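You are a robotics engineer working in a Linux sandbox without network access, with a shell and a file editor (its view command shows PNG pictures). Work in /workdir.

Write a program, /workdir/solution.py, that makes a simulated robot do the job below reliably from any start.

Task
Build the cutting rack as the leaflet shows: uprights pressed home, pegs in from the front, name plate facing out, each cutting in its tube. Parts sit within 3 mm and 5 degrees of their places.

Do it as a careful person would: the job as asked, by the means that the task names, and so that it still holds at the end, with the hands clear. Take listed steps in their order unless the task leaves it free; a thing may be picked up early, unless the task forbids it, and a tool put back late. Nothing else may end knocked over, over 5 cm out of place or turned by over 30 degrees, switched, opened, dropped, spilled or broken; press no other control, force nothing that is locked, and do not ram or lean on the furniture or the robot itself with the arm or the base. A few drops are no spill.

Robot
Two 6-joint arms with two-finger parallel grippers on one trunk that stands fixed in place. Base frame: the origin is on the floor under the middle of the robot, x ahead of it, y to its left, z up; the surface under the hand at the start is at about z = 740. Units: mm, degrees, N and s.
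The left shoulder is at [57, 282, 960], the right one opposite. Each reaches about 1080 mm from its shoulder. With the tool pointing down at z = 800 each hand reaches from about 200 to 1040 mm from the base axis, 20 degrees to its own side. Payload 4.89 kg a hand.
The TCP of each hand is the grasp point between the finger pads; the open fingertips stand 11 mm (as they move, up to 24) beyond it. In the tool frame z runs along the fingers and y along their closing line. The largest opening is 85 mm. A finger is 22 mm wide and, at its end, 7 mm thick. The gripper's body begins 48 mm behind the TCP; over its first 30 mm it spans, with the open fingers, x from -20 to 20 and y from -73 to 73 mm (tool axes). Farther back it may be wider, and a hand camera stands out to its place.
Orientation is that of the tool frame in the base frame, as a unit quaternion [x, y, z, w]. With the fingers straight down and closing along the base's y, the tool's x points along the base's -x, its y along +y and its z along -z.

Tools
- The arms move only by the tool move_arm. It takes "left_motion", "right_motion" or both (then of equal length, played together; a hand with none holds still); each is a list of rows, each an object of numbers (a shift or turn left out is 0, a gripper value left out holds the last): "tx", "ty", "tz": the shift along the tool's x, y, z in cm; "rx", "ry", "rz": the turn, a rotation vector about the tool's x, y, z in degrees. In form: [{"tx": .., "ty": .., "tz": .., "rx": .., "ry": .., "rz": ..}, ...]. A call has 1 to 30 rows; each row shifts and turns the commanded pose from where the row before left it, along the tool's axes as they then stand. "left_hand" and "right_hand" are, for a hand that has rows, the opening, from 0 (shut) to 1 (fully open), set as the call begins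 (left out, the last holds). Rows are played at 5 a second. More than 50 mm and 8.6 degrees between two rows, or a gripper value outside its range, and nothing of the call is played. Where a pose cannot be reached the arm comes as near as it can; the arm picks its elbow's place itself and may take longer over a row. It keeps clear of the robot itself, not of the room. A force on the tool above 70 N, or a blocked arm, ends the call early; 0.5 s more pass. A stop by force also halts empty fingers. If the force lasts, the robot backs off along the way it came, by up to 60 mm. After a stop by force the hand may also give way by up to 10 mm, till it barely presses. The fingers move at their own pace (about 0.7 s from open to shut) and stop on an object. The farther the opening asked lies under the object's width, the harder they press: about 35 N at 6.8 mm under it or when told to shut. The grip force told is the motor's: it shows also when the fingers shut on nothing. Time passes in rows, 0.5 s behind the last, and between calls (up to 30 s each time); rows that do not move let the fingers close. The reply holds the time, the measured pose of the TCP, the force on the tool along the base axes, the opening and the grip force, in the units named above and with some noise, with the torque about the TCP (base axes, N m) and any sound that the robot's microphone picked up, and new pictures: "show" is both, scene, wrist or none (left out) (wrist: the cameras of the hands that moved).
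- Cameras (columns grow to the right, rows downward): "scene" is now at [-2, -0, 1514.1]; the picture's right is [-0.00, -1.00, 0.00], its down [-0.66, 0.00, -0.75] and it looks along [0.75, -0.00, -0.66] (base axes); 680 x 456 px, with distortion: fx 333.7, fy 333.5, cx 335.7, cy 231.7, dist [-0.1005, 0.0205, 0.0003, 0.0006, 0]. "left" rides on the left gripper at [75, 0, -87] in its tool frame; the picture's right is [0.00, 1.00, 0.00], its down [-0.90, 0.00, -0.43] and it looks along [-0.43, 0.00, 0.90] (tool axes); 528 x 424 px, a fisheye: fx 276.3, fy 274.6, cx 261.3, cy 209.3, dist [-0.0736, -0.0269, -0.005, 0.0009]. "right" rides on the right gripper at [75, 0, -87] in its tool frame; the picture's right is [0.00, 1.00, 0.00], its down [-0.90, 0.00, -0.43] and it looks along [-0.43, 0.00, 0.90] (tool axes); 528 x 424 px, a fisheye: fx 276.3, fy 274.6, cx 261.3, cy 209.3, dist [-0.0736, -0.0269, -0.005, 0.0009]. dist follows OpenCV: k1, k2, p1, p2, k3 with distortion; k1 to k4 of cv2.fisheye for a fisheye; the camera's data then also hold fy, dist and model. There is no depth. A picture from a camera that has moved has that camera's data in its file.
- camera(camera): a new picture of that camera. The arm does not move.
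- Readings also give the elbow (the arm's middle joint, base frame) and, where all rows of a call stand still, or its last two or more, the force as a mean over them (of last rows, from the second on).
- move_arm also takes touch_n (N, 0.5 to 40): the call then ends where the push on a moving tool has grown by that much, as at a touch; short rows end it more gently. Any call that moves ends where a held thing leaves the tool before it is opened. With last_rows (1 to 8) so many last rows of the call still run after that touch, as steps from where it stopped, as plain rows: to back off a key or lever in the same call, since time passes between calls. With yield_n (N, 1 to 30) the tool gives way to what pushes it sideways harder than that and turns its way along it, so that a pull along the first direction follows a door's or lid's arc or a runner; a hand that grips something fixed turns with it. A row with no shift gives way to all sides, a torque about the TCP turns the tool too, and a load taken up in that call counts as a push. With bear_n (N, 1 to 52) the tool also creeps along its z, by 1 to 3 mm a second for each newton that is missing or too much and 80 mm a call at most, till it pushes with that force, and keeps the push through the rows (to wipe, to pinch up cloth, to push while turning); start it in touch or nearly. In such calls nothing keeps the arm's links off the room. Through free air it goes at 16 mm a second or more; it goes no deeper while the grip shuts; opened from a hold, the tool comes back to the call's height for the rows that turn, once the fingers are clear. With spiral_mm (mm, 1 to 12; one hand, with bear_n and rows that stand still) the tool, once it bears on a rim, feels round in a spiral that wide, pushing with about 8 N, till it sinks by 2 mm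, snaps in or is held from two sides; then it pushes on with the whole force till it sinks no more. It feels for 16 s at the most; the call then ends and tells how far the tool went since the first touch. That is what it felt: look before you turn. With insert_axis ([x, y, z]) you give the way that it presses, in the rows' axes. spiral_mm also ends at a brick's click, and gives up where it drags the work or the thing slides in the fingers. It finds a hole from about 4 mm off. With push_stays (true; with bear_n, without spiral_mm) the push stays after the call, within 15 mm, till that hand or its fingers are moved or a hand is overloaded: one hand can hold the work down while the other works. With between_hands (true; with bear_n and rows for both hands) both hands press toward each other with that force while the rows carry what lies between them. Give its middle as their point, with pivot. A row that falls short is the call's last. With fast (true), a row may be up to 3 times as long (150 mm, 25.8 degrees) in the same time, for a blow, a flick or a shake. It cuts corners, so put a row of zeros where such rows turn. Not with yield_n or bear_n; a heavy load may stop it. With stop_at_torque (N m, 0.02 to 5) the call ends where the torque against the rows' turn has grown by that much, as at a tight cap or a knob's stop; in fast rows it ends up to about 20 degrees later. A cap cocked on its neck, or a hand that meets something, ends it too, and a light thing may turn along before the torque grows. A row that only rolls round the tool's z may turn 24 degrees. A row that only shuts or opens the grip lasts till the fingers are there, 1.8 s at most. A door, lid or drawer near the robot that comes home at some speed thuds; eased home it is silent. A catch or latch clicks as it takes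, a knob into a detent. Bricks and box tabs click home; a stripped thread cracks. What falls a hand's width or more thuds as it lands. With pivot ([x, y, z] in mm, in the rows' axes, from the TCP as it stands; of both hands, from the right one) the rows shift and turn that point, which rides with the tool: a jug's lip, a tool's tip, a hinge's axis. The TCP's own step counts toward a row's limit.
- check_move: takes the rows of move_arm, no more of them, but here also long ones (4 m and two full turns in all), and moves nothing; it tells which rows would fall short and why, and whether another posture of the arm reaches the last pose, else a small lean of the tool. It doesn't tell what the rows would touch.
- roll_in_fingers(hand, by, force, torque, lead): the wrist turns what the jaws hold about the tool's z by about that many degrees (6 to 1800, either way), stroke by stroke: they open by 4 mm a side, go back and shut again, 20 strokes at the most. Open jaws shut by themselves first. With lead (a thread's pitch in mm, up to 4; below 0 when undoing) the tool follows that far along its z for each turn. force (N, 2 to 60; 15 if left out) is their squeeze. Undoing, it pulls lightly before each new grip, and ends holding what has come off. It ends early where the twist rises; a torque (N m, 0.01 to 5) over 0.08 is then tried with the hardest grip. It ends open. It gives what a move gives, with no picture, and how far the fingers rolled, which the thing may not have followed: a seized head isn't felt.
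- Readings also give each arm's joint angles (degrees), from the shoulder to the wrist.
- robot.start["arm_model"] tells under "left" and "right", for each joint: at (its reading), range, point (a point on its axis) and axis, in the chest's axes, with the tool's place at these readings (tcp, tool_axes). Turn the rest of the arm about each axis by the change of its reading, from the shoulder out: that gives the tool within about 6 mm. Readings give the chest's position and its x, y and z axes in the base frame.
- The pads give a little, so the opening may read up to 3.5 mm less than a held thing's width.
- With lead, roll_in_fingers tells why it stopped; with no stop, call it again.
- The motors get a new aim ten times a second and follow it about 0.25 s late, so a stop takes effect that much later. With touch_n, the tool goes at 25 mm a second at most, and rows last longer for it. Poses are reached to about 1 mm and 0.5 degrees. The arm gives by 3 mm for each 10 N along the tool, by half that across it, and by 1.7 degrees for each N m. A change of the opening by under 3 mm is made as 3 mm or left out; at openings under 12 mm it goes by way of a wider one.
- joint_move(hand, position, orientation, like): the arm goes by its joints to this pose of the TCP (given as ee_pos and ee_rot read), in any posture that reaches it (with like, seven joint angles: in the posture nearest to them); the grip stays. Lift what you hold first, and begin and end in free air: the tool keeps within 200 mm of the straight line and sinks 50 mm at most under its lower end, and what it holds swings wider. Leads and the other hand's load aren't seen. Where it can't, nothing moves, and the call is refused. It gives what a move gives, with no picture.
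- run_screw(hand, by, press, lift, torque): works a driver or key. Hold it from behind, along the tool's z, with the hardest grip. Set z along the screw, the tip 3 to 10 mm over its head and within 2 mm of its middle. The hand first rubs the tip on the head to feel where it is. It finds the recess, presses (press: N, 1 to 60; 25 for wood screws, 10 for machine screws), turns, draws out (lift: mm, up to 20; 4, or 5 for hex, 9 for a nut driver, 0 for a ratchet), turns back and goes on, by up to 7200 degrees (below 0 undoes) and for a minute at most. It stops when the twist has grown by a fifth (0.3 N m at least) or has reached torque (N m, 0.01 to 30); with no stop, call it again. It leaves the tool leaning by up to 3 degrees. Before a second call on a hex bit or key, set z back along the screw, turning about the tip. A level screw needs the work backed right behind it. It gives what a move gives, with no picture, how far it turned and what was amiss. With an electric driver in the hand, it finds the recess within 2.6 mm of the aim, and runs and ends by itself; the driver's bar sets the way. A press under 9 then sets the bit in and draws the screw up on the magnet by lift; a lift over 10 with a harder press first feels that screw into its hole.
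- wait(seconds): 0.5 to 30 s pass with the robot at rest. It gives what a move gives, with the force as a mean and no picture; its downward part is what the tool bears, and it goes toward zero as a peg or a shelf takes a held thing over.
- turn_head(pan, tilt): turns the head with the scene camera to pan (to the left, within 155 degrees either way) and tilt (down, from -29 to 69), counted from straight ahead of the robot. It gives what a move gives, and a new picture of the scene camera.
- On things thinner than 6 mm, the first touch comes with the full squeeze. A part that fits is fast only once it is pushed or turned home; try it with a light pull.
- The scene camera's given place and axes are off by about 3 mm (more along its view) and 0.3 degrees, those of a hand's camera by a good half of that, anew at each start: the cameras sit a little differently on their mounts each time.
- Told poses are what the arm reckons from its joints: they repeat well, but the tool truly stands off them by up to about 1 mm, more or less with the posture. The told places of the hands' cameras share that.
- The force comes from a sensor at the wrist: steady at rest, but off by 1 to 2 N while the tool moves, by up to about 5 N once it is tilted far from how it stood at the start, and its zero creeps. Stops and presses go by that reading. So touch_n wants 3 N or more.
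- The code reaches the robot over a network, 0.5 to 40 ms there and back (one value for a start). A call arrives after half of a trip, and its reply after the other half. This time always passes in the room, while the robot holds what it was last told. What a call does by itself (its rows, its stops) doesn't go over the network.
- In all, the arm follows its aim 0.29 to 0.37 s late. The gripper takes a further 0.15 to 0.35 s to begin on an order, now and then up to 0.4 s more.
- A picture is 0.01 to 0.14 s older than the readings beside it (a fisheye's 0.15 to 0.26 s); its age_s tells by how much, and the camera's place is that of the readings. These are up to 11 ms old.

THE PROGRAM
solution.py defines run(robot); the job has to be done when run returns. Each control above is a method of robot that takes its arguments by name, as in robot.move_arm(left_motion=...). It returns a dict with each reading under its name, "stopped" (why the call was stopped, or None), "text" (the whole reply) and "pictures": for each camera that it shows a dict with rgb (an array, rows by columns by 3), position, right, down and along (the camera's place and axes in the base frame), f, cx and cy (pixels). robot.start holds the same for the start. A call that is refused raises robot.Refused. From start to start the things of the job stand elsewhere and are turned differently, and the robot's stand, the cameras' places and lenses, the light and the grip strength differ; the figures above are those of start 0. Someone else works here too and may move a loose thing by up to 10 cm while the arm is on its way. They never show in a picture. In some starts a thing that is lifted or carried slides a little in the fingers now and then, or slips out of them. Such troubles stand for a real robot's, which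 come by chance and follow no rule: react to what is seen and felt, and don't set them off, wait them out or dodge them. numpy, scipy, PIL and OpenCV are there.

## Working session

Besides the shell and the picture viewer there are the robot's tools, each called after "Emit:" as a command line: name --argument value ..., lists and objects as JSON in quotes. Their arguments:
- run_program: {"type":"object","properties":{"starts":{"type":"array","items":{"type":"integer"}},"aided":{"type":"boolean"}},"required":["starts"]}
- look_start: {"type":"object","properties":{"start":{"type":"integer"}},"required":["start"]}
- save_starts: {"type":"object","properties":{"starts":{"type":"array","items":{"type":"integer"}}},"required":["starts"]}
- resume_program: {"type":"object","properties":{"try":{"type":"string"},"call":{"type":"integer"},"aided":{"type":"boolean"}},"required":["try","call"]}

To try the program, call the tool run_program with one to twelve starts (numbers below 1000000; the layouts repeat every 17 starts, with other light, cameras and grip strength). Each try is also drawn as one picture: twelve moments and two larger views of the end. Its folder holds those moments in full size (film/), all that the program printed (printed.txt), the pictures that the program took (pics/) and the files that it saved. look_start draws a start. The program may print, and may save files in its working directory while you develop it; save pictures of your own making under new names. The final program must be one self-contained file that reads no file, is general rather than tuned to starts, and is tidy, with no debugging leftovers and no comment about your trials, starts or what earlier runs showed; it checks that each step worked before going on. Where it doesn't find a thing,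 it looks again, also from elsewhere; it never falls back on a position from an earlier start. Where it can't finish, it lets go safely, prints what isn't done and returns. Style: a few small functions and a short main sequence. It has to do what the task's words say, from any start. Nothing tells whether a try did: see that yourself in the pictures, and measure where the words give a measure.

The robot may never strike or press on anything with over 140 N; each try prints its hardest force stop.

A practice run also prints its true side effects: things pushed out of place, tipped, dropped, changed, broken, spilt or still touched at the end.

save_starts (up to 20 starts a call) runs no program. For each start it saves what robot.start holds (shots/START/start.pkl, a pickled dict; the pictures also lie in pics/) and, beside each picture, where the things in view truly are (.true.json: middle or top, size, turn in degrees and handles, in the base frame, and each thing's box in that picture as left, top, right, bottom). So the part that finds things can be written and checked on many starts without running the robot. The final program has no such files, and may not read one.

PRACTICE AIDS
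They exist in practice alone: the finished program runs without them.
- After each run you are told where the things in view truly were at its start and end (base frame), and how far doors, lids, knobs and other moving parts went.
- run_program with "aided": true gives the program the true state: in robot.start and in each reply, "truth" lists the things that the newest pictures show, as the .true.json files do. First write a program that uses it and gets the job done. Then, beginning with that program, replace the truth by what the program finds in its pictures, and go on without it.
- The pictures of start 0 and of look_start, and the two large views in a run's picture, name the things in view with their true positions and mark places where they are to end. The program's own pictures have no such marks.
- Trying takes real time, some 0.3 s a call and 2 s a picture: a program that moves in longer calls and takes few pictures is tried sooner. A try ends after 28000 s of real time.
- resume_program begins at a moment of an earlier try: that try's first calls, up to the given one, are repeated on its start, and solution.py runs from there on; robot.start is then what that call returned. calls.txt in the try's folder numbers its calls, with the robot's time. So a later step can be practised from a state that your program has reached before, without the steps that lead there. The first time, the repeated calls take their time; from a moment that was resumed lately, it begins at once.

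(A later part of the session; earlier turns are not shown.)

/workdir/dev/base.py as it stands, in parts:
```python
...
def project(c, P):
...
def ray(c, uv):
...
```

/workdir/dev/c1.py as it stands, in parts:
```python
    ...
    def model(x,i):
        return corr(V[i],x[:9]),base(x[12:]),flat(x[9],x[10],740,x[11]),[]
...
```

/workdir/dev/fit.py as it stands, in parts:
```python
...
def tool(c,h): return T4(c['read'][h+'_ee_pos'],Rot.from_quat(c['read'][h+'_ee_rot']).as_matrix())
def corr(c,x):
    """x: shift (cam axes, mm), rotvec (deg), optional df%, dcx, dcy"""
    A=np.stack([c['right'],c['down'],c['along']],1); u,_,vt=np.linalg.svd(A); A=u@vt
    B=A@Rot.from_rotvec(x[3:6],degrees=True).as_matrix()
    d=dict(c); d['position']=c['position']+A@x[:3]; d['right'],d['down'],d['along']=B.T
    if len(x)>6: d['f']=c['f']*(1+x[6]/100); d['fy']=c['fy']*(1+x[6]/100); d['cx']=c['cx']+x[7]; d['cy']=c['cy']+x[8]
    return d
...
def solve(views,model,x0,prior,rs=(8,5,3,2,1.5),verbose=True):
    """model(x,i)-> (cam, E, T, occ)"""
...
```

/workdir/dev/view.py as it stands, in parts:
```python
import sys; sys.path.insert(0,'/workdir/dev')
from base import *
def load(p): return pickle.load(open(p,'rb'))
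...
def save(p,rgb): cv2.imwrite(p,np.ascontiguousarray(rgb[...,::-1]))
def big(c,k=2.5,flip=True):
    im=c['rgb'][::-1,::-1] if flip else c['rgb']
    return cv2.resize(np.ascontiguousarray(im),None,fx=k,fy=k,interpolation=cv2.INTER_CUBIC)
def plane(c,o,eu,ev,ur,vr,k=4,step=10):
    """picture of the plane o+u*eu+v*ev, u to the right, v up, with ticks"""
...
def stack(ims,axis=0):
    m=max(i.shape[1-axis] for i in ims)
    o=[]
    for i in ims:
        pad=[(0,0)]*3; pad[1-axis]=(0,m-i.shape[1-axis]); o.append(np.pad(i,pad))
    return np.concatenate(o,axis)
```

View /workdir/tmp/a.png

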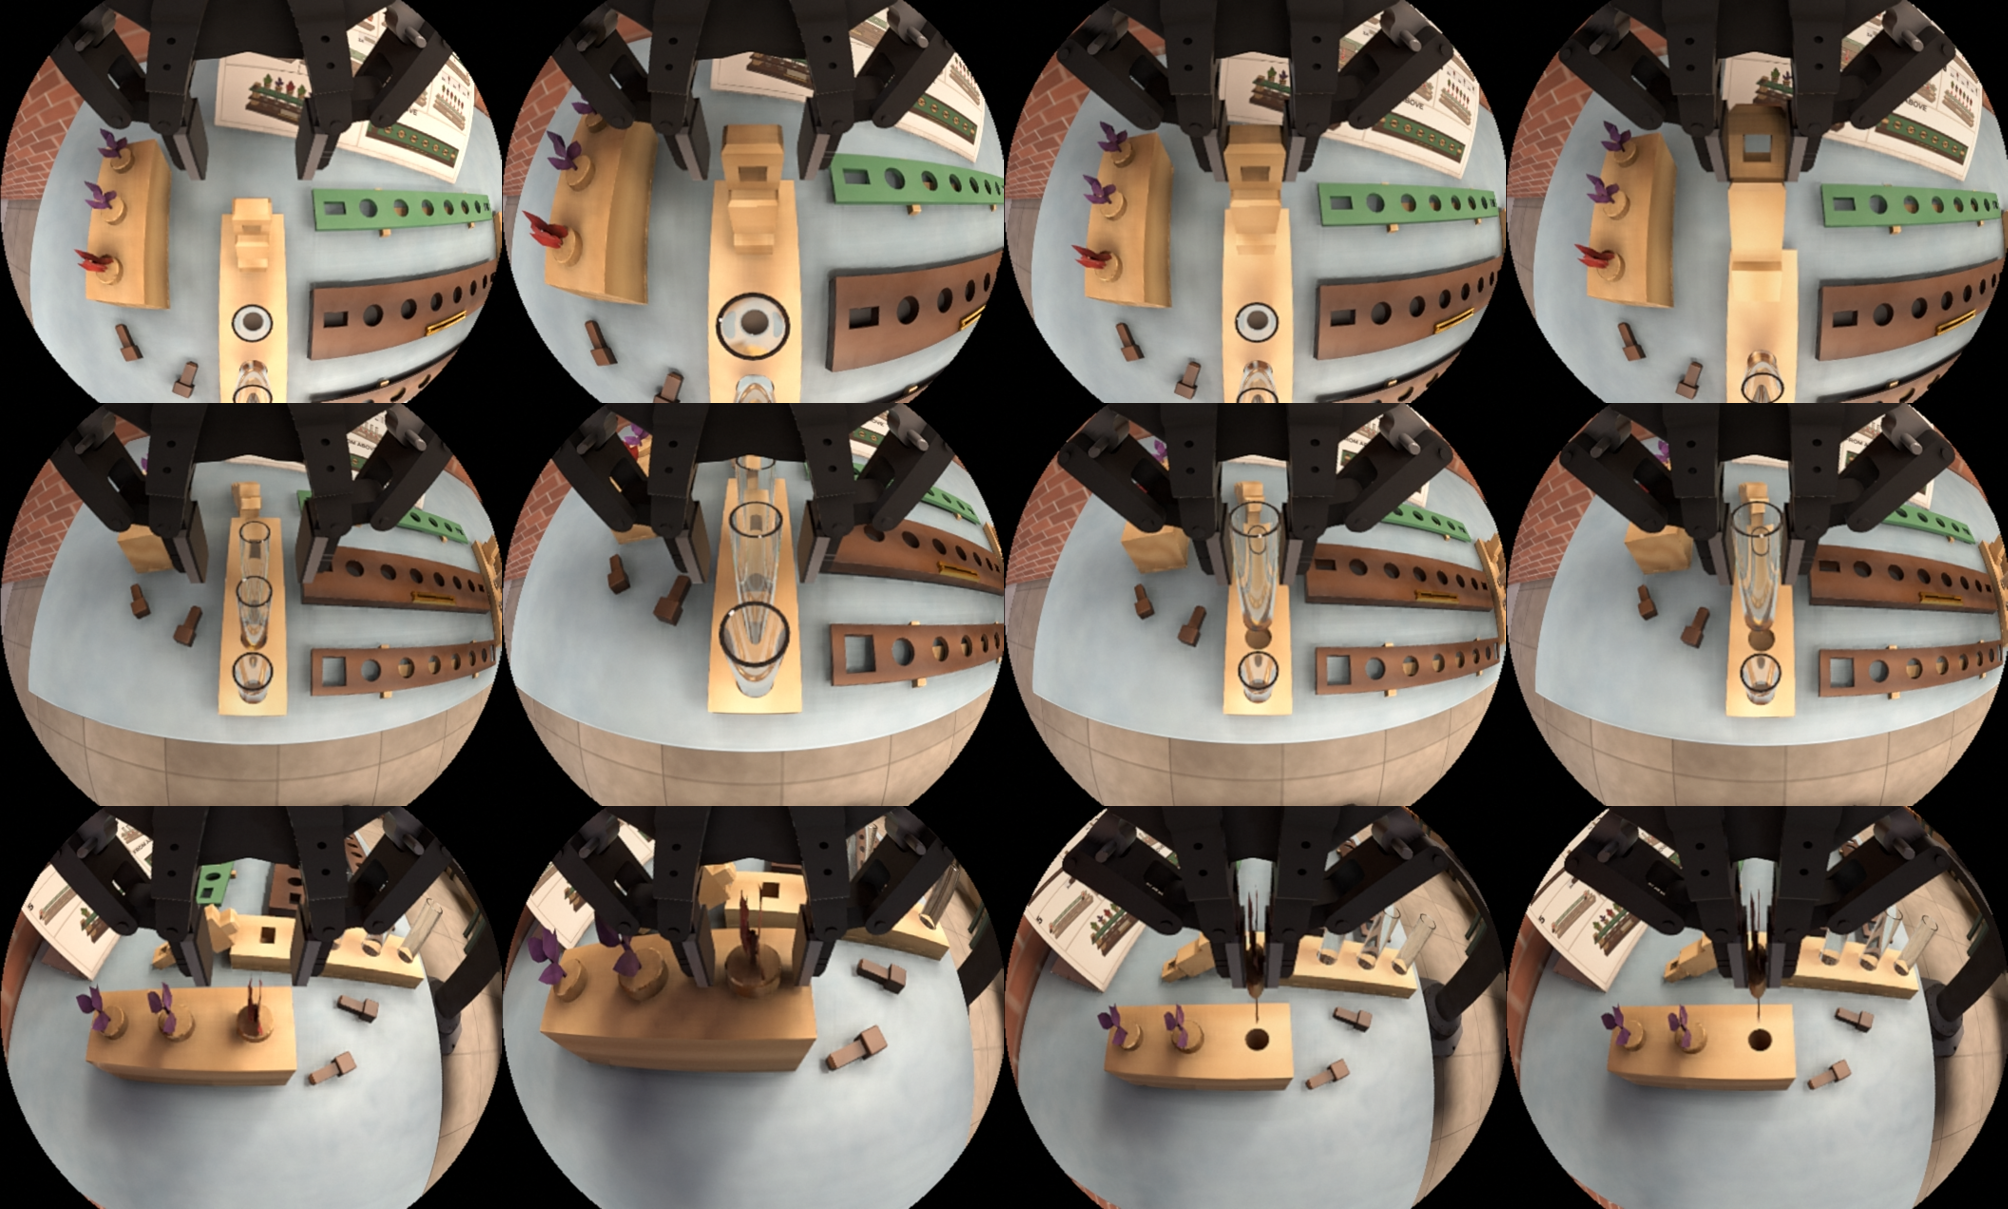

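View /workdir/tmp/b.png

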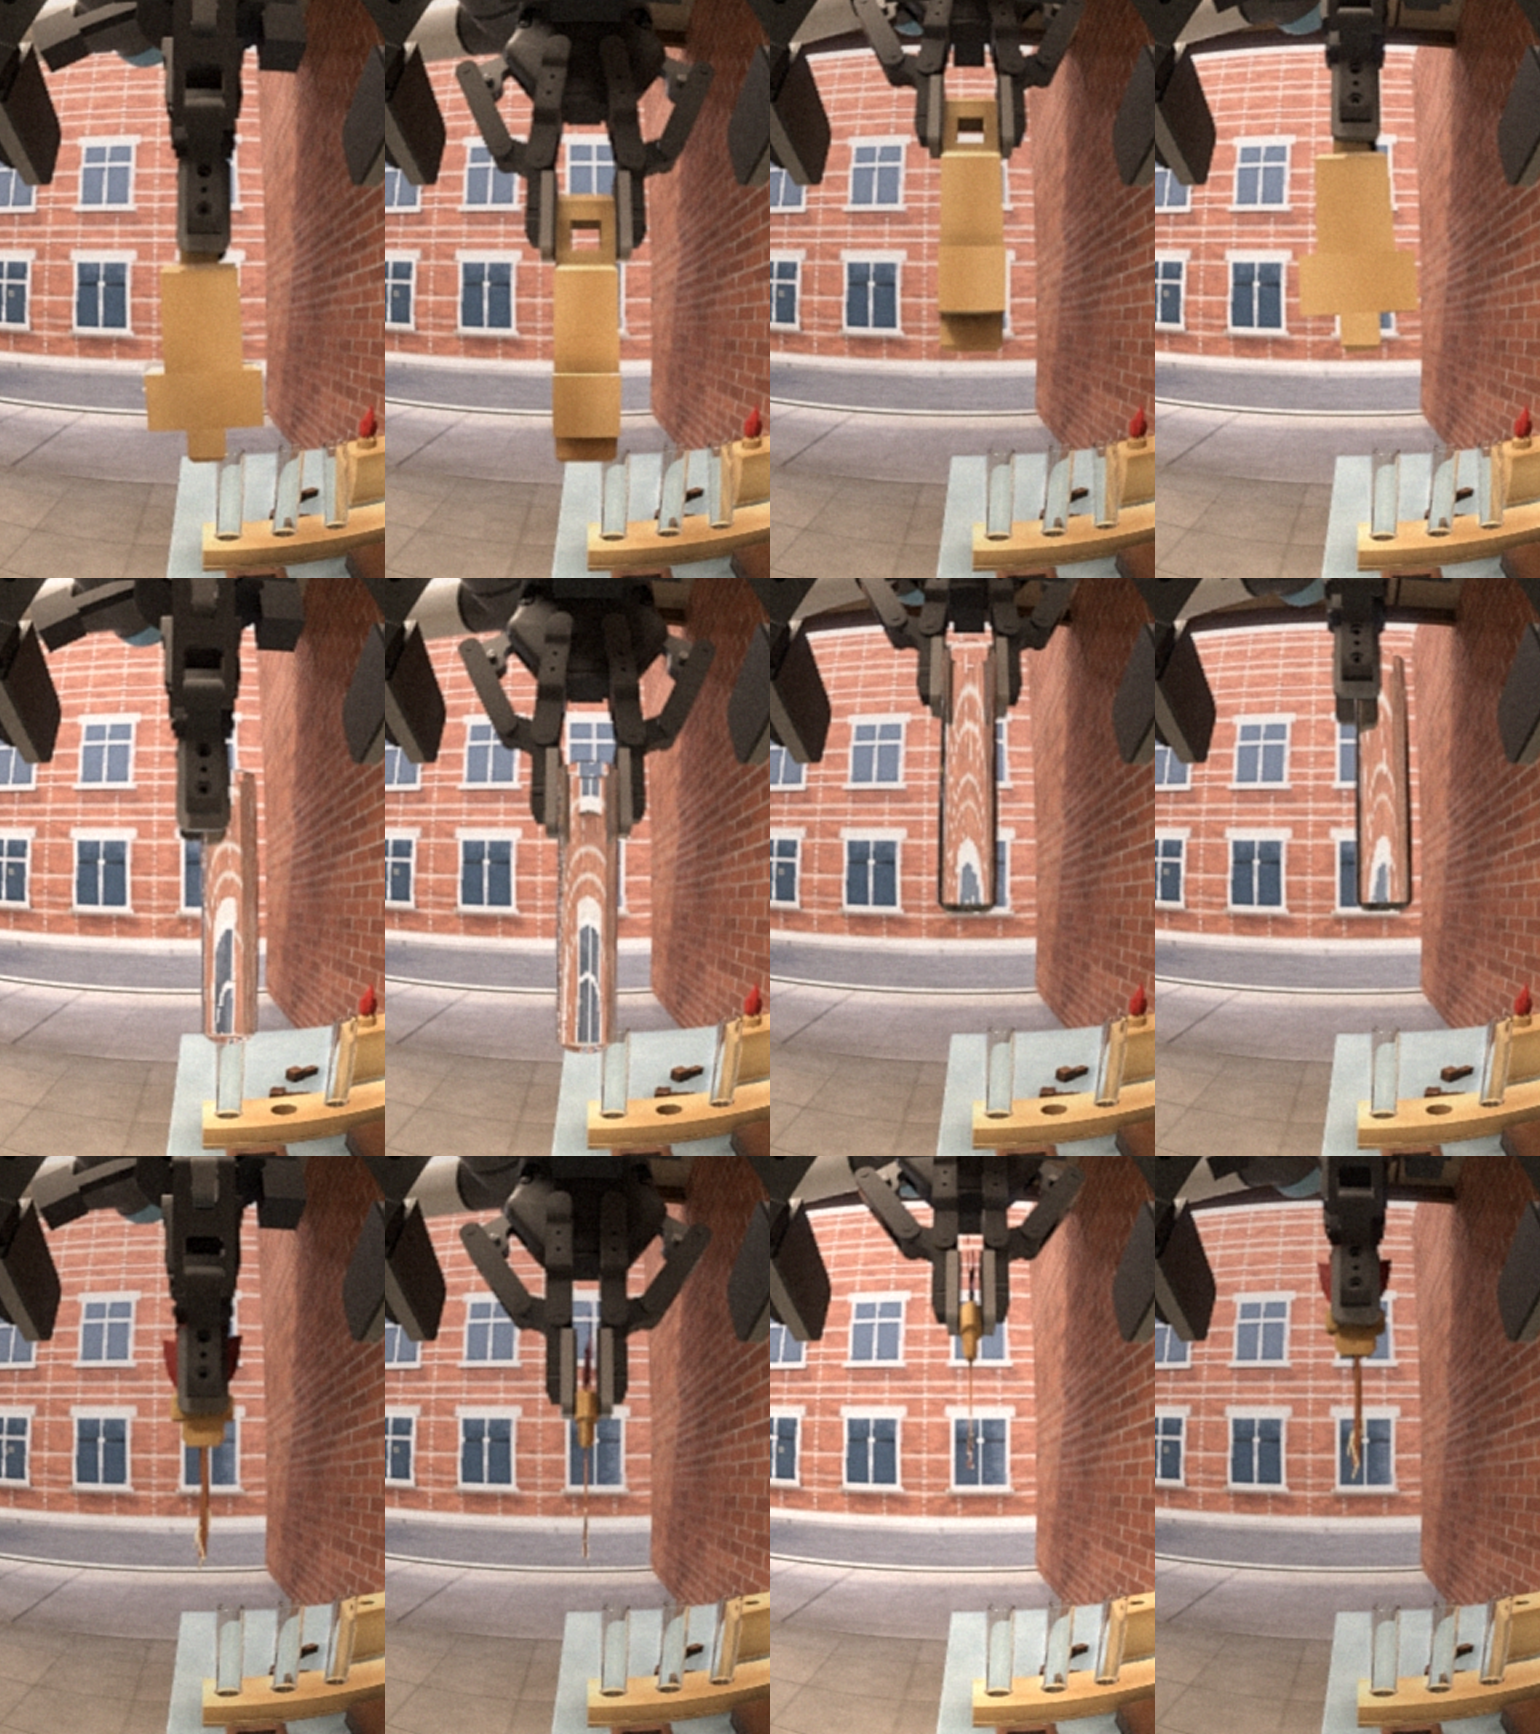

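```bash
cd /workdir && cat > dev/m1.py <<'EOF'
from fit import *
np.set_printoptions(precision=2,suppress=True,linewidth=160)
cal=load('/workdir/tmp/cal0.pkl'); r='/workdir/runs/007_start0/'
def L(n,h): return corr(load(r+n+'.pkl'),cal[h])
ims=[]
for n,d,vr in (('up_d',13,(-125,10)),('up_b',8,(-125,10)),('up_c',8,(-125,10)),('tube_d',0,(-135,15)),('cut_d',0,(-100,50))):
    c=L(n,'right'); T=tool(c,'left')
    ims.append(plane(c,T[:3,3]-[0,d,0],[1,0,0],[0,0,1],(-32,32),vr,6,10))
save('/workdir/tmp/a.png',stack(ims,1))
ims=[]
for n in ('upL0','upL1','upL2','up_pre','up_at','up_held'):
    c=L(n,'left'); im=big(c,5); uv=project(c,np.array([939,316,820.+60*(n=='up_held')])); x=int((528-uv[0])*5); y=int((424-uv[1])*5)
    ims.append(np.pad(im,((600,600),(600,600),(0,0)))[y+150:y+1000,x+430:x+770])
save('/workdir/tmp/b.png',stack(ims,1))
EOF
python3 dev/m1.py
```

```text
(no output)
```

View /workdir/tmp/a.png

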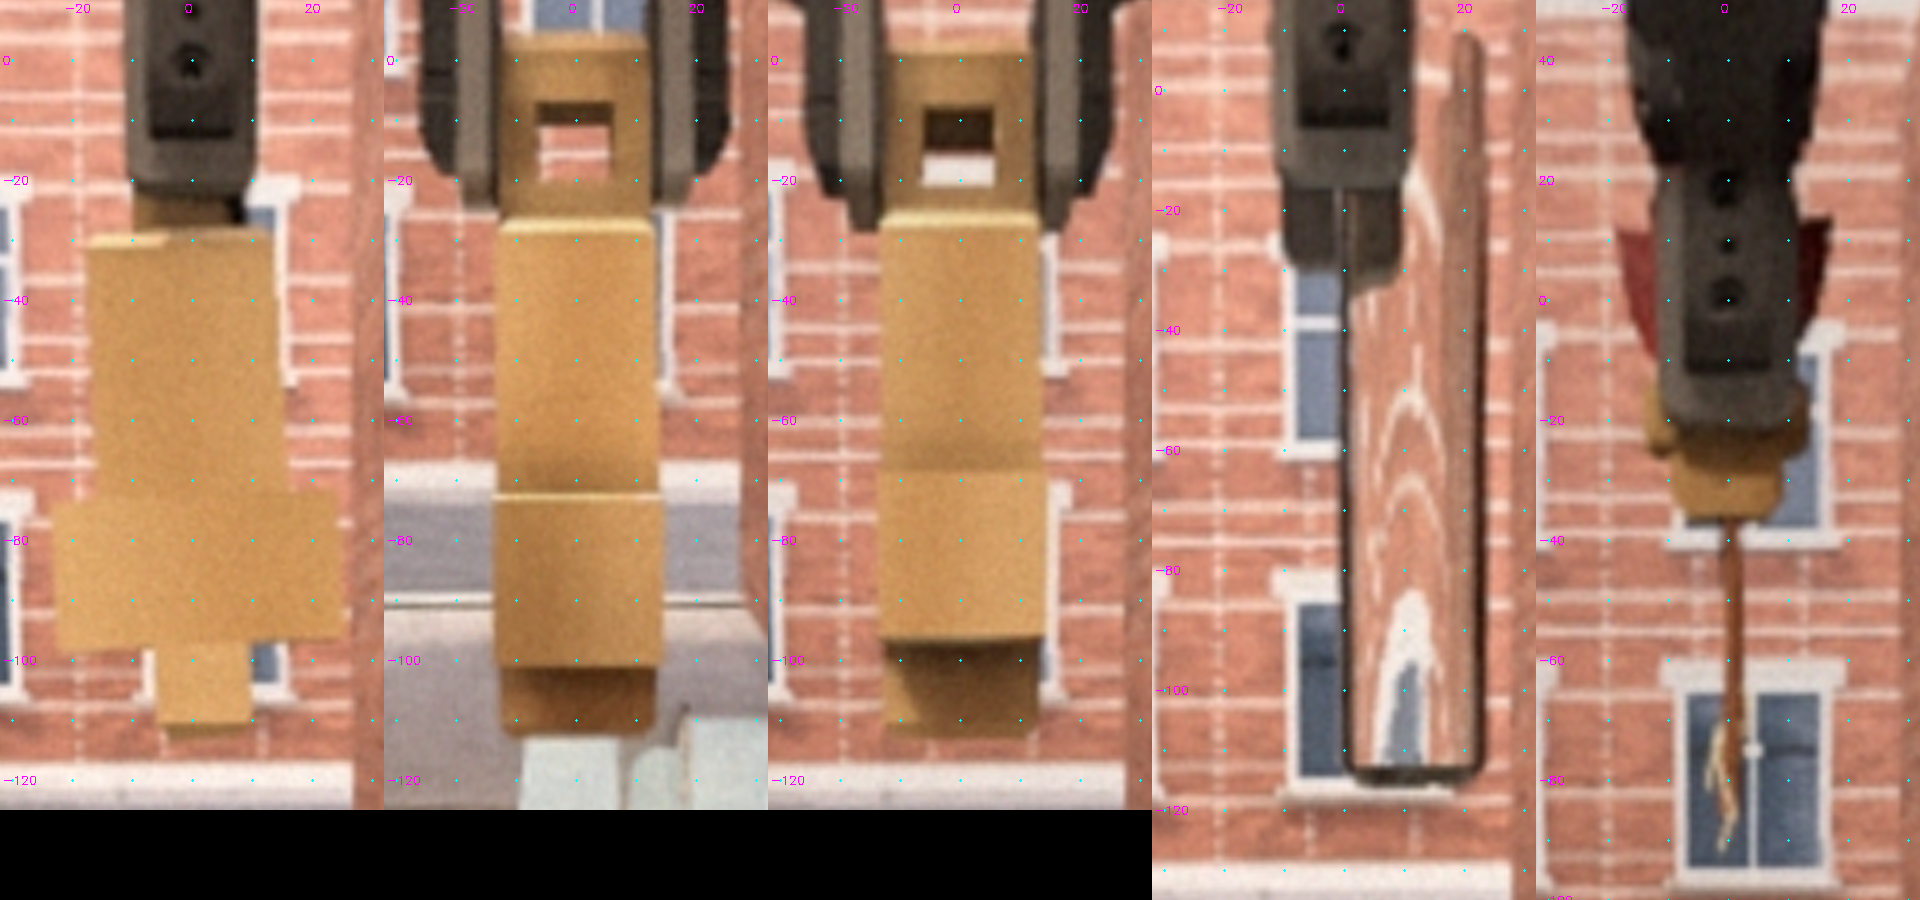

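View /workdir/tmp/b.png

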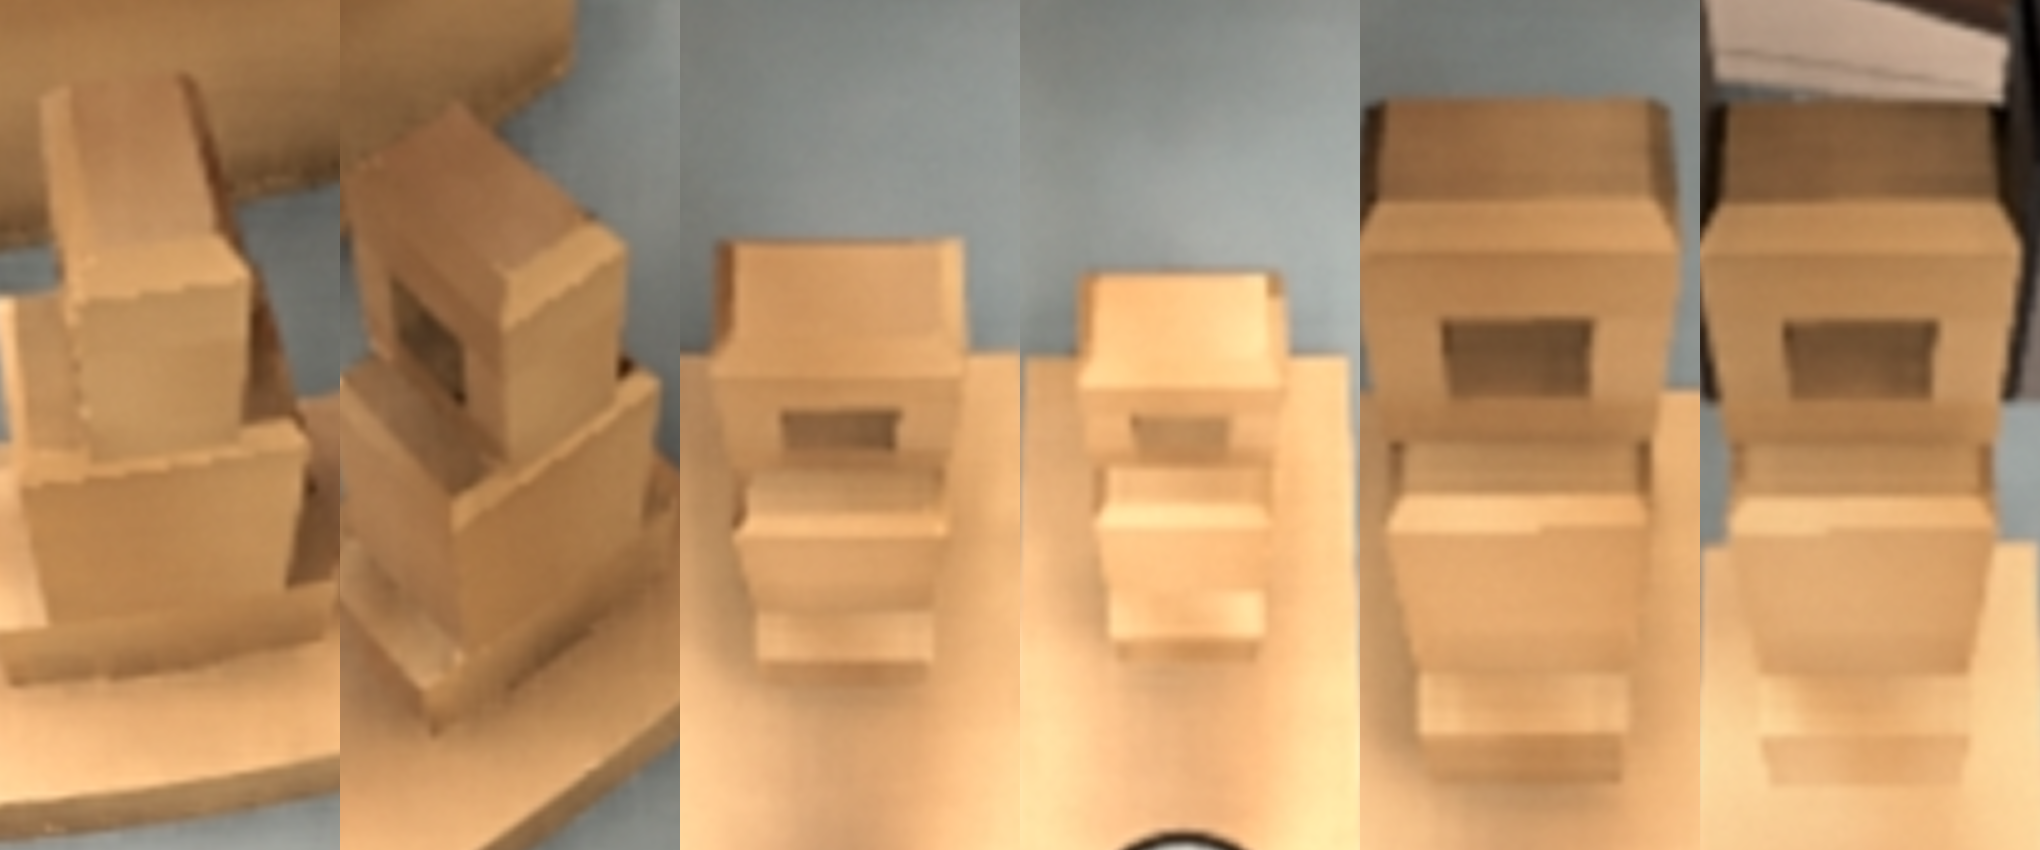

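```bash
mkdir -p /workdir/src && cd /workdir/src && cat > a_geo.py <<'EOF'
"""Builds the cutting rack of the leaflet.

Every thing on the table is a small model: boxes for clearance and sight lines, edges for
measuring. Colour finds a thing, its edges fix its pose. Each part is measured before it is
gripped, in the fingers, and again in its place. Units are mm, degrees and N; poses are 4x4.
"""
from dataclasses import dataclass
from itertools import product

import cv2
import numpy as np
from numpy.linalg import inv, norm
from scipy.ndimage import gaussian_filter1d, maximum_filter1d
from scipy.spatial.transform import Rotation

TABLE = 740.0
X, Y, Z = np.eye(3)


class Trouble(Exception):
    """A step went otherwise than planned."""


# ---------------------------------------------------------------- geometry

def pose(position=(0, 0, 0), rotvec=(0, 0, 0)):
    result = np.eye(4)
    result[:3, :3] = Rotation.from_rotvec(rotvec, degrees=True).as_matrix()
    result[:3, 3] = position
    return result


def at(x=0, y=0, z=0, yaw=0):
    return pose((x, y, z), (0, 0, yaw))


def apply(frame, points):
    return points @ frame[:3, :3].T + frame[:3, 3]


def unit(vectors):
    return vectors / (norm(vectors, axis=-1, keepdims=True) + 1e-9)


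def rotvec(frame):
    return Rotation.from_matrix(frame[:3, :3]).as_rotvec(degrees=True)


def yaw_of(frame):
    return np.degrees(np.arctan2(frame[1, 0], frame[0, 0]))


def distance(a, b):
    return norm(a[:3, 3] - b[:3, 3])


def angle(a, b):
    return norm(rotvec(inv(a) @ b))


def box(x, y, z):
    """The matrix that maps the cube -1..1 to a box; each side is a range or a half width."""
    spans = np.array([(-s, s) if np.isscalar(s) else s for s in (x, y, z)], float)
    return at(*spans.mean(1)) @ np.diag([*abs(spans[:, 1] - spans[:, 0]) / 2, 1])


def grown(boxes, margin):
    half = norm(boxes[:, :3, :3], axis=1, keepdims=True)
    result = boxes.copy()
    result[:, :3, :3] *= np.maximum(half + margin, 0.2) / half
    return result


def gaps(some, others):
    """The gap between each of some boxes and each of the others; below 0 where they overlap."""
    a, b = np.broadcast_arrays(some[:, None, :3], others[None, :, :3])
    edges_a, edges_b = (unit(m[..., :3].swapaxes(-1, -2)) for m in (a, b))
    across = np.cross(edges_a[..., None, :], edges_b[..., None, :, :]).reshape(*a.shape[:2], 9, 3)
    axes = np.concatenate([edges_a, edges_b, unit(across + 1e-6)], axis=2)
    apart = abs(axes @ (a[..., 3:] - b[..., 3:]))[..., 0]
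    return (apart - abs(axes @ a[..., :3]).sum(-1) - abs(axes @ b[..., :3]).sum(-1)).max(-1)


def hidden(eye, points, boxes):
    """Tells for each point whether one of the boxes lies between it and the eye."""
    result = np.zeros(points.shape[:-1], bool)
    for to_cube in inv(boxes):
        start = apply(to_cube, eye)
        way = apply(to_cube, points) - start + 1e-12
        low, high = (-1 - start) / way, (1 - start) / way
        enter, leave = np.minimum(low, high).max(-1), np.maximum(low, high).min(-1)
        result |= (enter < leave) & (enter < 1) & (leave > 0)
    return result


EOF
cat > b_shapes.py <<'EOF'
# ---------------------------------------------------------------- shapes
# An edge is a row of samples, each a point, the edge's direction and its two faces' normals.

SQUARE = np.array([(1, -1), (1, 1), (-1, 1), (-1, -1)])
ROUND = np.array([(np.cos(a), np.sin(a)) for a in np.radians(np.arange(0, 360, 15))])


def edge(start, end, normal_a, normal_b):
    length = norm(end - start)
    count = int(np.clip(length / 3, 1, 6 + length / 12))
    return [(start + (end - start) * (i + 1) / (count + 1), unit(end - start), normal_a, normal_b)
            for i in range(count)]


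def shell(outline, *levels):
    """The edges of a solid that has the outline at each level (z, half size in x, half size in y)."""
    levels = [(levels[0][0], 0, 0), *levels, (levels[-1][0], 0, 0)]
    rings = np.array([[(a * u, b * v, z) for u, v in outline] for z, a, b in levels], float)
    ahead = np.roll(rings, -1, axis=1)
    faces = unit(np.cross(ahead[1:] - rings[:-1], rings[1:] - ahead[:-1]))
    samples = []
    for i, k in product(range(1, len(levels) - 1), range(len(outline))):
        samples += edge(rings[i, k], ahead[i, k], faces[i - 1, k], faces[i, k])
        if i < len(levels) - 2 and levels[i + 1][0] - levels[i][0] > 4:
            samples += edge(rings[i, k], rings[i + 1, k], faces[i, k - 1], faces[i, k])
    return np.array(samples)


def hole(outline, a, b, x=0, y=0, z=0):
    """The rim of a hole in an upward face."""
    ring = np.array([(x + a * u, y + b * v, z) for u, v in outline], float)
    return np.array([sample for p, q in zip(ring, np.roll(ring, -1, axis=0))
                     for sample in edge(p, q, Z, np.zeros(3))])


def moved(frame, edges):
    result = edges @ frame[:3, :3].T
    result[:, 0] += frame[:3, 3]
    return result


def slab(a, b, low, high, x=0, y=0, chamfer=0):
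    top = [(high - chamfer, a, b), (high, a - chamfer, b - chamfer)] if chamfer else [(high, a, b)]
    return moved(at(x, y), shell(SQUARE, (low, a, b), *top))


EOF
cat > c_view.py <<'EOF'
# ---------------------------------------------------------------- seeing

class View:
    """A picture with its camera's pose, and the boxes of the hands that stand in it."""

    def __init__(self, picture, mount, hands):
        self.lens, self.hands = picture, hands
        self.rgb = picture["rgb"].astype(np.float32)
        axes = np.column_stack([picture[name] for name in ("right", "down", "along")])
        self.pose = pose(picture["position"], rotvec(axes)) @ mount
        self.eye = self.pose[:3, 3]

    def project(self, points, mount=np.eye(4)):
        x, y, z = np.moveaxis(apply(inv(self.pose @ mount), points), -1, 0)
        k = self.lens["dist"]
        if self.lens["model"] == "fisheye":
            radius = np.hypot(x, y) + 1e-9
            off = np.minimum(np.arctan2(radius, z), 1.2)
            scale = off * np.polyval([*k[::-1], 1], off ** 2) / radius
            u, v = x * scale, y * scale
        else:
            x, y = x / z, y / z
            r2 = x * x + y * y
            scale = np.polyval([k[4], k[1], k[0], 1], r2)
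            u = x * scale + 2 * k[2] * x * y + k[3] * (r2 + 2 * x * x)
            v = y * scale + 2 * k[3] * x * y + k[2] * (r2 + 2 * y * y)
        return np.stack([self.lens["cx"] + self.lens["f"] * u, self.lens["cy"] + self.lens["fy"] * v], -1)

    def shows(self, points, boxes):
        """Tells which points lie in the picture, hidden neither by the boxes nor by a hand."""
        pixels = self.project(points)
        inside = ((pixels > 4) & (pixels < np.array(self.rgb.shape[1::-1]) - 5)).all(-1)
        ahead = unit(points - self.eye) @ self.pose[:3, 2] > 0.55
        return inside & ahead & ~hidden(self.eye, points, np.concatenate([boxes, self.hands]))

    def sample(self, pixels):
        return cv2.remap(self.rgb, pixels.astype(np.float32), None, cv2.INTER_CUBIC,
                         borderMode=cv2.BORDER_REPLICATE)


def visible_edges(view, edges, boxes):
    """The samples of the edges that a view shows; of a round face only the outline counts."""
    sight = unit(view.eye - edges[:, 0])
    facing = np.einsum("nij,nj->ni", edges[:, 2:], sight)
    smooth = (edges[:, 2] * edges[:, 3]).sum(1) > 0.9
    keep = np.where(smooth, facing.prod(1) < 0, facing.max(1) > 0.15)
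    keep &= abs((sight * edges[:, 1]).sum(1)) < 0.98
    return edges[keep][view.shows(edges[keep, 0], boxes)]


def contrast_across(view, pixels, along, across, offsets, blur):
    """How clearly an edge runs at each offset across each sample, from 0 to 1."""
    lines = pixels[:, None] + offsets[:, None] * across[:, None]
    profile = np.mean([view.sample(lines + k * along[:, None]) for k in (-1.5, -0.5, 0.5, 1.5)], 0)
    step = offsets[1] - offsets[0]
    slope = norm(gaussian_filter1d(profile, blur / step, axis=1, order=1), axis=2) / step
    return slope / (slope + 4 + 0.02 * profile.mean(2))


def probe(shown, trace, x, reach):
    """Looks across the edges up to `reach` pixels to either side of where parameters x put them.

    Gives the offsets, the contrast there, and how each sample moves with each parameter.
    """
    offsets = np.linspace(-reach - 1.5, reach + 1.5, 61)
    contrast, motion = [], []
    for view, edges in shown:
        pixels = trace(x, view, edges[:, 0])
        along = unit(trace(x, view, edges[:, 0] + 0.1 * edges[:, 1]) - pixels)
        across = along[:, ::-1] * (-1, 1)
        contrast.append(contrast_across(view, pixels, along, across, offsets, max(0.6, reach / 20)))
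        motion.append(np.transpose([((trace(x + d, view, edges[:, 0]) - pixels) * across).sum(1) * 100
                                    for d in np.eye(len(x)) / 100]))
    return offsets, np.concatenate(contrast), np.concatenate(motion)


def best_jump(offsets, contrast, motion, scale):
    """Of many steps of about that scale, the one that lays most samples on edges."""
    steps = np.random.default_rng(0).normal(size=(3000, motion.shape[1])) * scale
    steps[0] = 0
    index = np.rint((steps @ motion.T - offsets[0]) / (offsets[1] - offsets[0]))
    index = np.clip(index, 0, len(offsets) - 1).astype(int)
    score = maximum_filter1d(contrast, 3, axis=1)[np.arange(len(contrast)), index].mean(1)
    return steps[np.argmax(score - 0.002 * (steps ** 2).sum(1))]


def nearest_edges(offsets, contrast, reach):
    """For each sample the offset of the edge that it belongs to, and that edge's contrast."""
    before, here, after = contrast[:, :-2], contrast[:, 1:-1], contrast[:, 2:]
    peaks = here * (here >= before) * (here > after)
    best = np.argmax(peaks * np.exp(-(offsets[1:-1] / reach) ** 2), axis=1)
    a, b, c, strength = (v[np.arange(len(best)), best] for v in (before, here, after, peaks))
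    fine = np.clip((a - c) / (2 * (a - 2 * b + c) - 1e-9), -1, 1)
    return offsets[1:-1][best] + fine * (offsets[1] - offsets[0]), strength


def align(edges, views, boxes, frame, spread):
    """Fits edges (base frame) to the views.

    `spread` says how far they may shift and turn about the axes of `frame`, and with six more
    values how far the camera may on its mount. Gives the edges' motion, the mount's, and the
    share of the visible samples that then lie on an edge.
    """
    free = np.flatnonzero(spread)

    def motions(x):
        full = np.zeros(12)
        full[free] = x * np.asarray(spread)[free]
        return frame @ pose(full[:3], full[3:6]) @ inv(frame), pose(full[6:9], full[9:])

    def trace(x, view, points):
        motion, mount = motions(x)
        return view.project(apply(motion, points), mount)

    shown = [(view, visible_edges(view, edges, boxes)) for view in views]
    shown = [(view, seen) for view, seen in shown if len(seen) >= 12]
    x = np.zeros(len(free))
    if not shown:
        return *motions(x), 0.0
    sway = np.percentile(norm(probe(shown, trace, x, 1)[2], axis=1), 80)
    for scale in (1, 0.5, 0.25, 0.12):
        if sway * scale > 1:
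            x += best_jump(*probe(shown, trace, x, 3 * sway * scale), scale)
    for reach in (2.5, 1.8, 1.5):
        offsets, contrast, motion = probe(shown, trace, x, reach)
        miss, strength = nearest_edges(offsets, contrast, reach)
        for _ in range(5):
            weight = strength ** 2 / (1 + (miss / (reach / 3.5)) ** 2) ** 2
            step = np.linalg.solve(motion.T * weight @ motion + np.eye(len(x)), motion.T @ (weight * miss) - x)
            x, miss = x + step, miss - motion @ step
    return *motions(x), np.mean((abs(miss) < 0.8) & (strength > 0.3))


EOF
cat > ../dev/lib.py <<'EOF'
import sys,glob,pickle,os
sys.path.insert(0,'/workdir/dev')
import view as V
from view import load,save,big,stack
SRC=''.join(open(f).read() for f in sorted(glob.glob('/workdir/src/*.py')))
exec(compile(SRC,'src','exec'))
np.set_printoptions(precision=2,suppress=True,linewidth=170)
def toolpose(c,h):
    T=np.eye(4); T[:3,:3]=Rotation.from_quat(c['read'][h+'_ee_rot']).as_matrix(); T[:3,3]=c['read'][h+'_ee_pos']; return T
def overlay(view,edges,k=3,im=None,col=(0,255,255)):
    if im is None: im=cv2.resize(view.lens['rgb'],None,fx=k,fy=k,interpolation=cv2.INTER_CUBIC)
    for p in view.project(edges[:,0]): cv2.circle(im,tuple(np.round((p+.5)*k-.5).astype(int)),1,col,-1)
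    return im
def crop(im,view,P,k,w,h=None,flip=True):
    h=h or w; u,v=(view.project(np.array(P,float))*k).astype(int); im=np.pad(im,((1500,1500),(1500,1500),(0,0)))[v+1500-h:v+1500+h,u+1500-w:u+1500+w]
    return im[::-1,::-1] if flip else im
def fitdims(model,n,x0,sig,rs=(4,3,2,1.5,1.5)):
    """model(p,i)->view,edges(world),boxes; generic dimension fit"""
    x0=np.array(x0,float); sig=np.array(sig,float); x=np.zeros(len(x0))
    for reach in rs:
        A=[];m=[];s=[]
        for i in range(n):
            v,E,B=model(x0+x*sig,i); idx=np.concatenate([E,np.arange(len(E))[:,None,None]*np.ones((1,1,3))],1)
            sight=unit(v.eye-E[:,0]); f=np.einsum("nij,nj->ni",E[:,2:],sight); sm=(E[:,2]*E[:,3]).sum(1)>.9
            k=np.where(sm,f.prod(1)<0,f.max(1)>.15)&v.shows(E[:,0],grown(B,-1.5))
            if k.sum()==0: continue
            px=v.project(E[k,0]); al=unit(v.project(E[k,0]+.1*E[k,1])-px); ac=al[:,::-1]*(-1,1)
            off=np.linspace(-reach-1.5,reach+1.5,61); mi,st=nearest_edges(off,contrast_across(v,px,al,ac,off,.6),reach)
            J=[]
            for d in np.eye(len(x))*1e-4:
                v2,E2,_=model(x0+(x+d)*sig,i)
                if len(E2)!=len(E): v2,E2,_=model(x0+(x-d)*sig,i); sg=-1
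                else: sg=1
                J.append(sg*((v2.project(E2[k,0])-px)*ac).sum(1)*1e4)
            A.append(np.transpose(J)); m.append(mi); s.append(st)
        A=np.concatenate(A);m=np.concatenate(m);s=np.concatenate(s)
        for _ in range(6):
            w=s**2/(1+(m/(reach/3.5))**2)**2*3
            st=np.linalg.solve(A.T*w@A+np.eye(len(x)),A.T@(w*m)-x); x+=st; m=m-A@st
    print('support',np.mean((abs(m)<.8)&(s>.3)).round(2),len(m))
    return x0+x*sig
EOF
cat > d_hand.py <<'EOF'
def fingertip(opening):
    """How far the fingertips stand beyond the TCP."""
    return np.sqrt(57 ** 2 - (opening / 2 - 5.7) ** 2) - 32.5


def hand_boxes(opening):
    """The gripper in its tool frame: fingers and links, then palm, body, lamp and camera."""
    gap, tip = opening / 2, fingertip(opening)
    finger = [box(11, (gap, gap + 7.5), (tip - 38, tip)),
              box(8, (gap + 7, gap + 13.5), (tip - 38, tip - 4)),
              box(19.5, (gap, gap + 14), (tip - 56, tip - 33)),
              box(14, (gap + 13, gap + 31), (tip - 52, tip - 36)),
              box(19.5, (gap / 2, gap / 2 + 50), (-60, tip - 52)),
              box(15, (0, 58 + gap / 3), (-95, tip - 64))]
    body = [box(20, 42, (-100, -48)), box(38, 38, (-290, -78)),
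            box((-58, -30), 20, (-122, -81)), box((60, 101), 22, (-118, -82))]
    return np.array([*finger, *(at(yaw=180) @ part for part in finger), *body])


EOF
cat > ../dev/m2.py <<'EOF'
from lib import *
cal=load('/workdir/tmp/cal0.pkl'); r='/workdir/runs/007_start0/'
def L(n,h):
    c=load(r+n+'.pkl'); H=[toolpose(c,k)@hand_boxes(c['read'][k+'_opening']) [:(-1 if k==h else None)] for k in('left','right')]
    v=View(c,pose(cal[h][:3],cal[h][3:]),np.concatenate(H)); v.tool=toolpose(c,'left'); return v
# hand overlay
ims=[]
for n,h in (('up_pre','left'),('cut_held','left'),('upL0','left'),('up_b','right')):
    v=L(n,h); im=v.lens['rgb'].copy(); u,w=np.meshgrid(np.arange(528),np.arange(424)); P=v.eye+V.ray(v.lens,np.stack([u,w],-1))@(v.pose[:3,:3]@inv(np.column_stack([v.lens[k] for k in('right','down','along')]))).T*400
    m=hidden(v.eye,P,v.hands); im[m]=im[m]*.9+(0,50,0); ims.append(im[::-1,::-1])
top=stack(ims,1)
W=[L(n,'left') for n in('upL0','upL1','upL2','up_pre','up_at','up_held')]+[L('up_'+k,'right') for k in 'abcd']
def m(p,i):
    w,d1,d2,d3,h1,h2,h3,c,c2,hz,hw,hh,tl,tw,td=p[:15]
    E=[slab(d1,w,0,h1),slab(d2,w,h1,h2,chamfer=c2),slab(d3,w,h2,h3,chamfer=c),shell(SQUARE,(-tl,td-2,tw-2),(2-tl,td,tw),(0,td,tw))]
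    E+=[moved(at(yaw=a)@pose((0,0,hz),(0,90,0)),hole(SQUARE,hh,hw,z=d3)) for a in(0,180)]
    B=np.array([box(d1,w,(0,h1)),box(d2,w,(h1,h2)),box(d3,w,(h2,h3)),box(td,tw,(-tl,0))])
    if i<5: T=pose(p[15:18],p[18:21]); B=np.concatenate([B,[box(60,33,(-30,1.4))]])
    else: T=(at(*p[27:30]) if i>5 else np.eye(4))@W[i].tool@pose(p[21:24],p[24:27])@pose(rotvec=(0,180,0))
    return W[i],moved(T,np.concatenate(E)),T@B
p=fitdims(m,10,[13,24,16,8,24,69,101,2,2,83.5,6.5,6.5,16,13,8, 939,316,770,0,0,0, -1,0,97,0,-2,0, 0,0,0],[.5]*4+[2]*3+[1,1,2,.5,.5,1,.5,.5]+[3,2,2,1,2,2]+[2,.3,2,.3,2,.3]+[1]*3)
print(p[:15],p[15:21],p[21:27],p[27:])
ims=[]
for i in (0,1,2,4,5,6,7):
    v,E,B=m(p,i); ims.append(crop(overlay(v,visible_edges(v,E,grown(B,-1.5)),4),v,B[1,:3,3],4,150,400))
save('/workdir/tmp/a.png',stack([top,stack(ims,1)]))
EOF
cd /workdir && time python3 dev/m2.py
```

```text
support 0.69 1647
[ 13.04  23.97  16.24   7.99  24.6   69.49 102.16   2.18   2.31  83.9    6.4    6.74  15.76  13.14   7.87] [936.61 316.53 770.12  -0.14   0.11   0.14] [-1.17 -0.09 97.46  0.15 -2.62 -0.04] [0.02 0.13 0.22]
real	0m12.682s
user	0m12.661s
sys	0m0.556s
```

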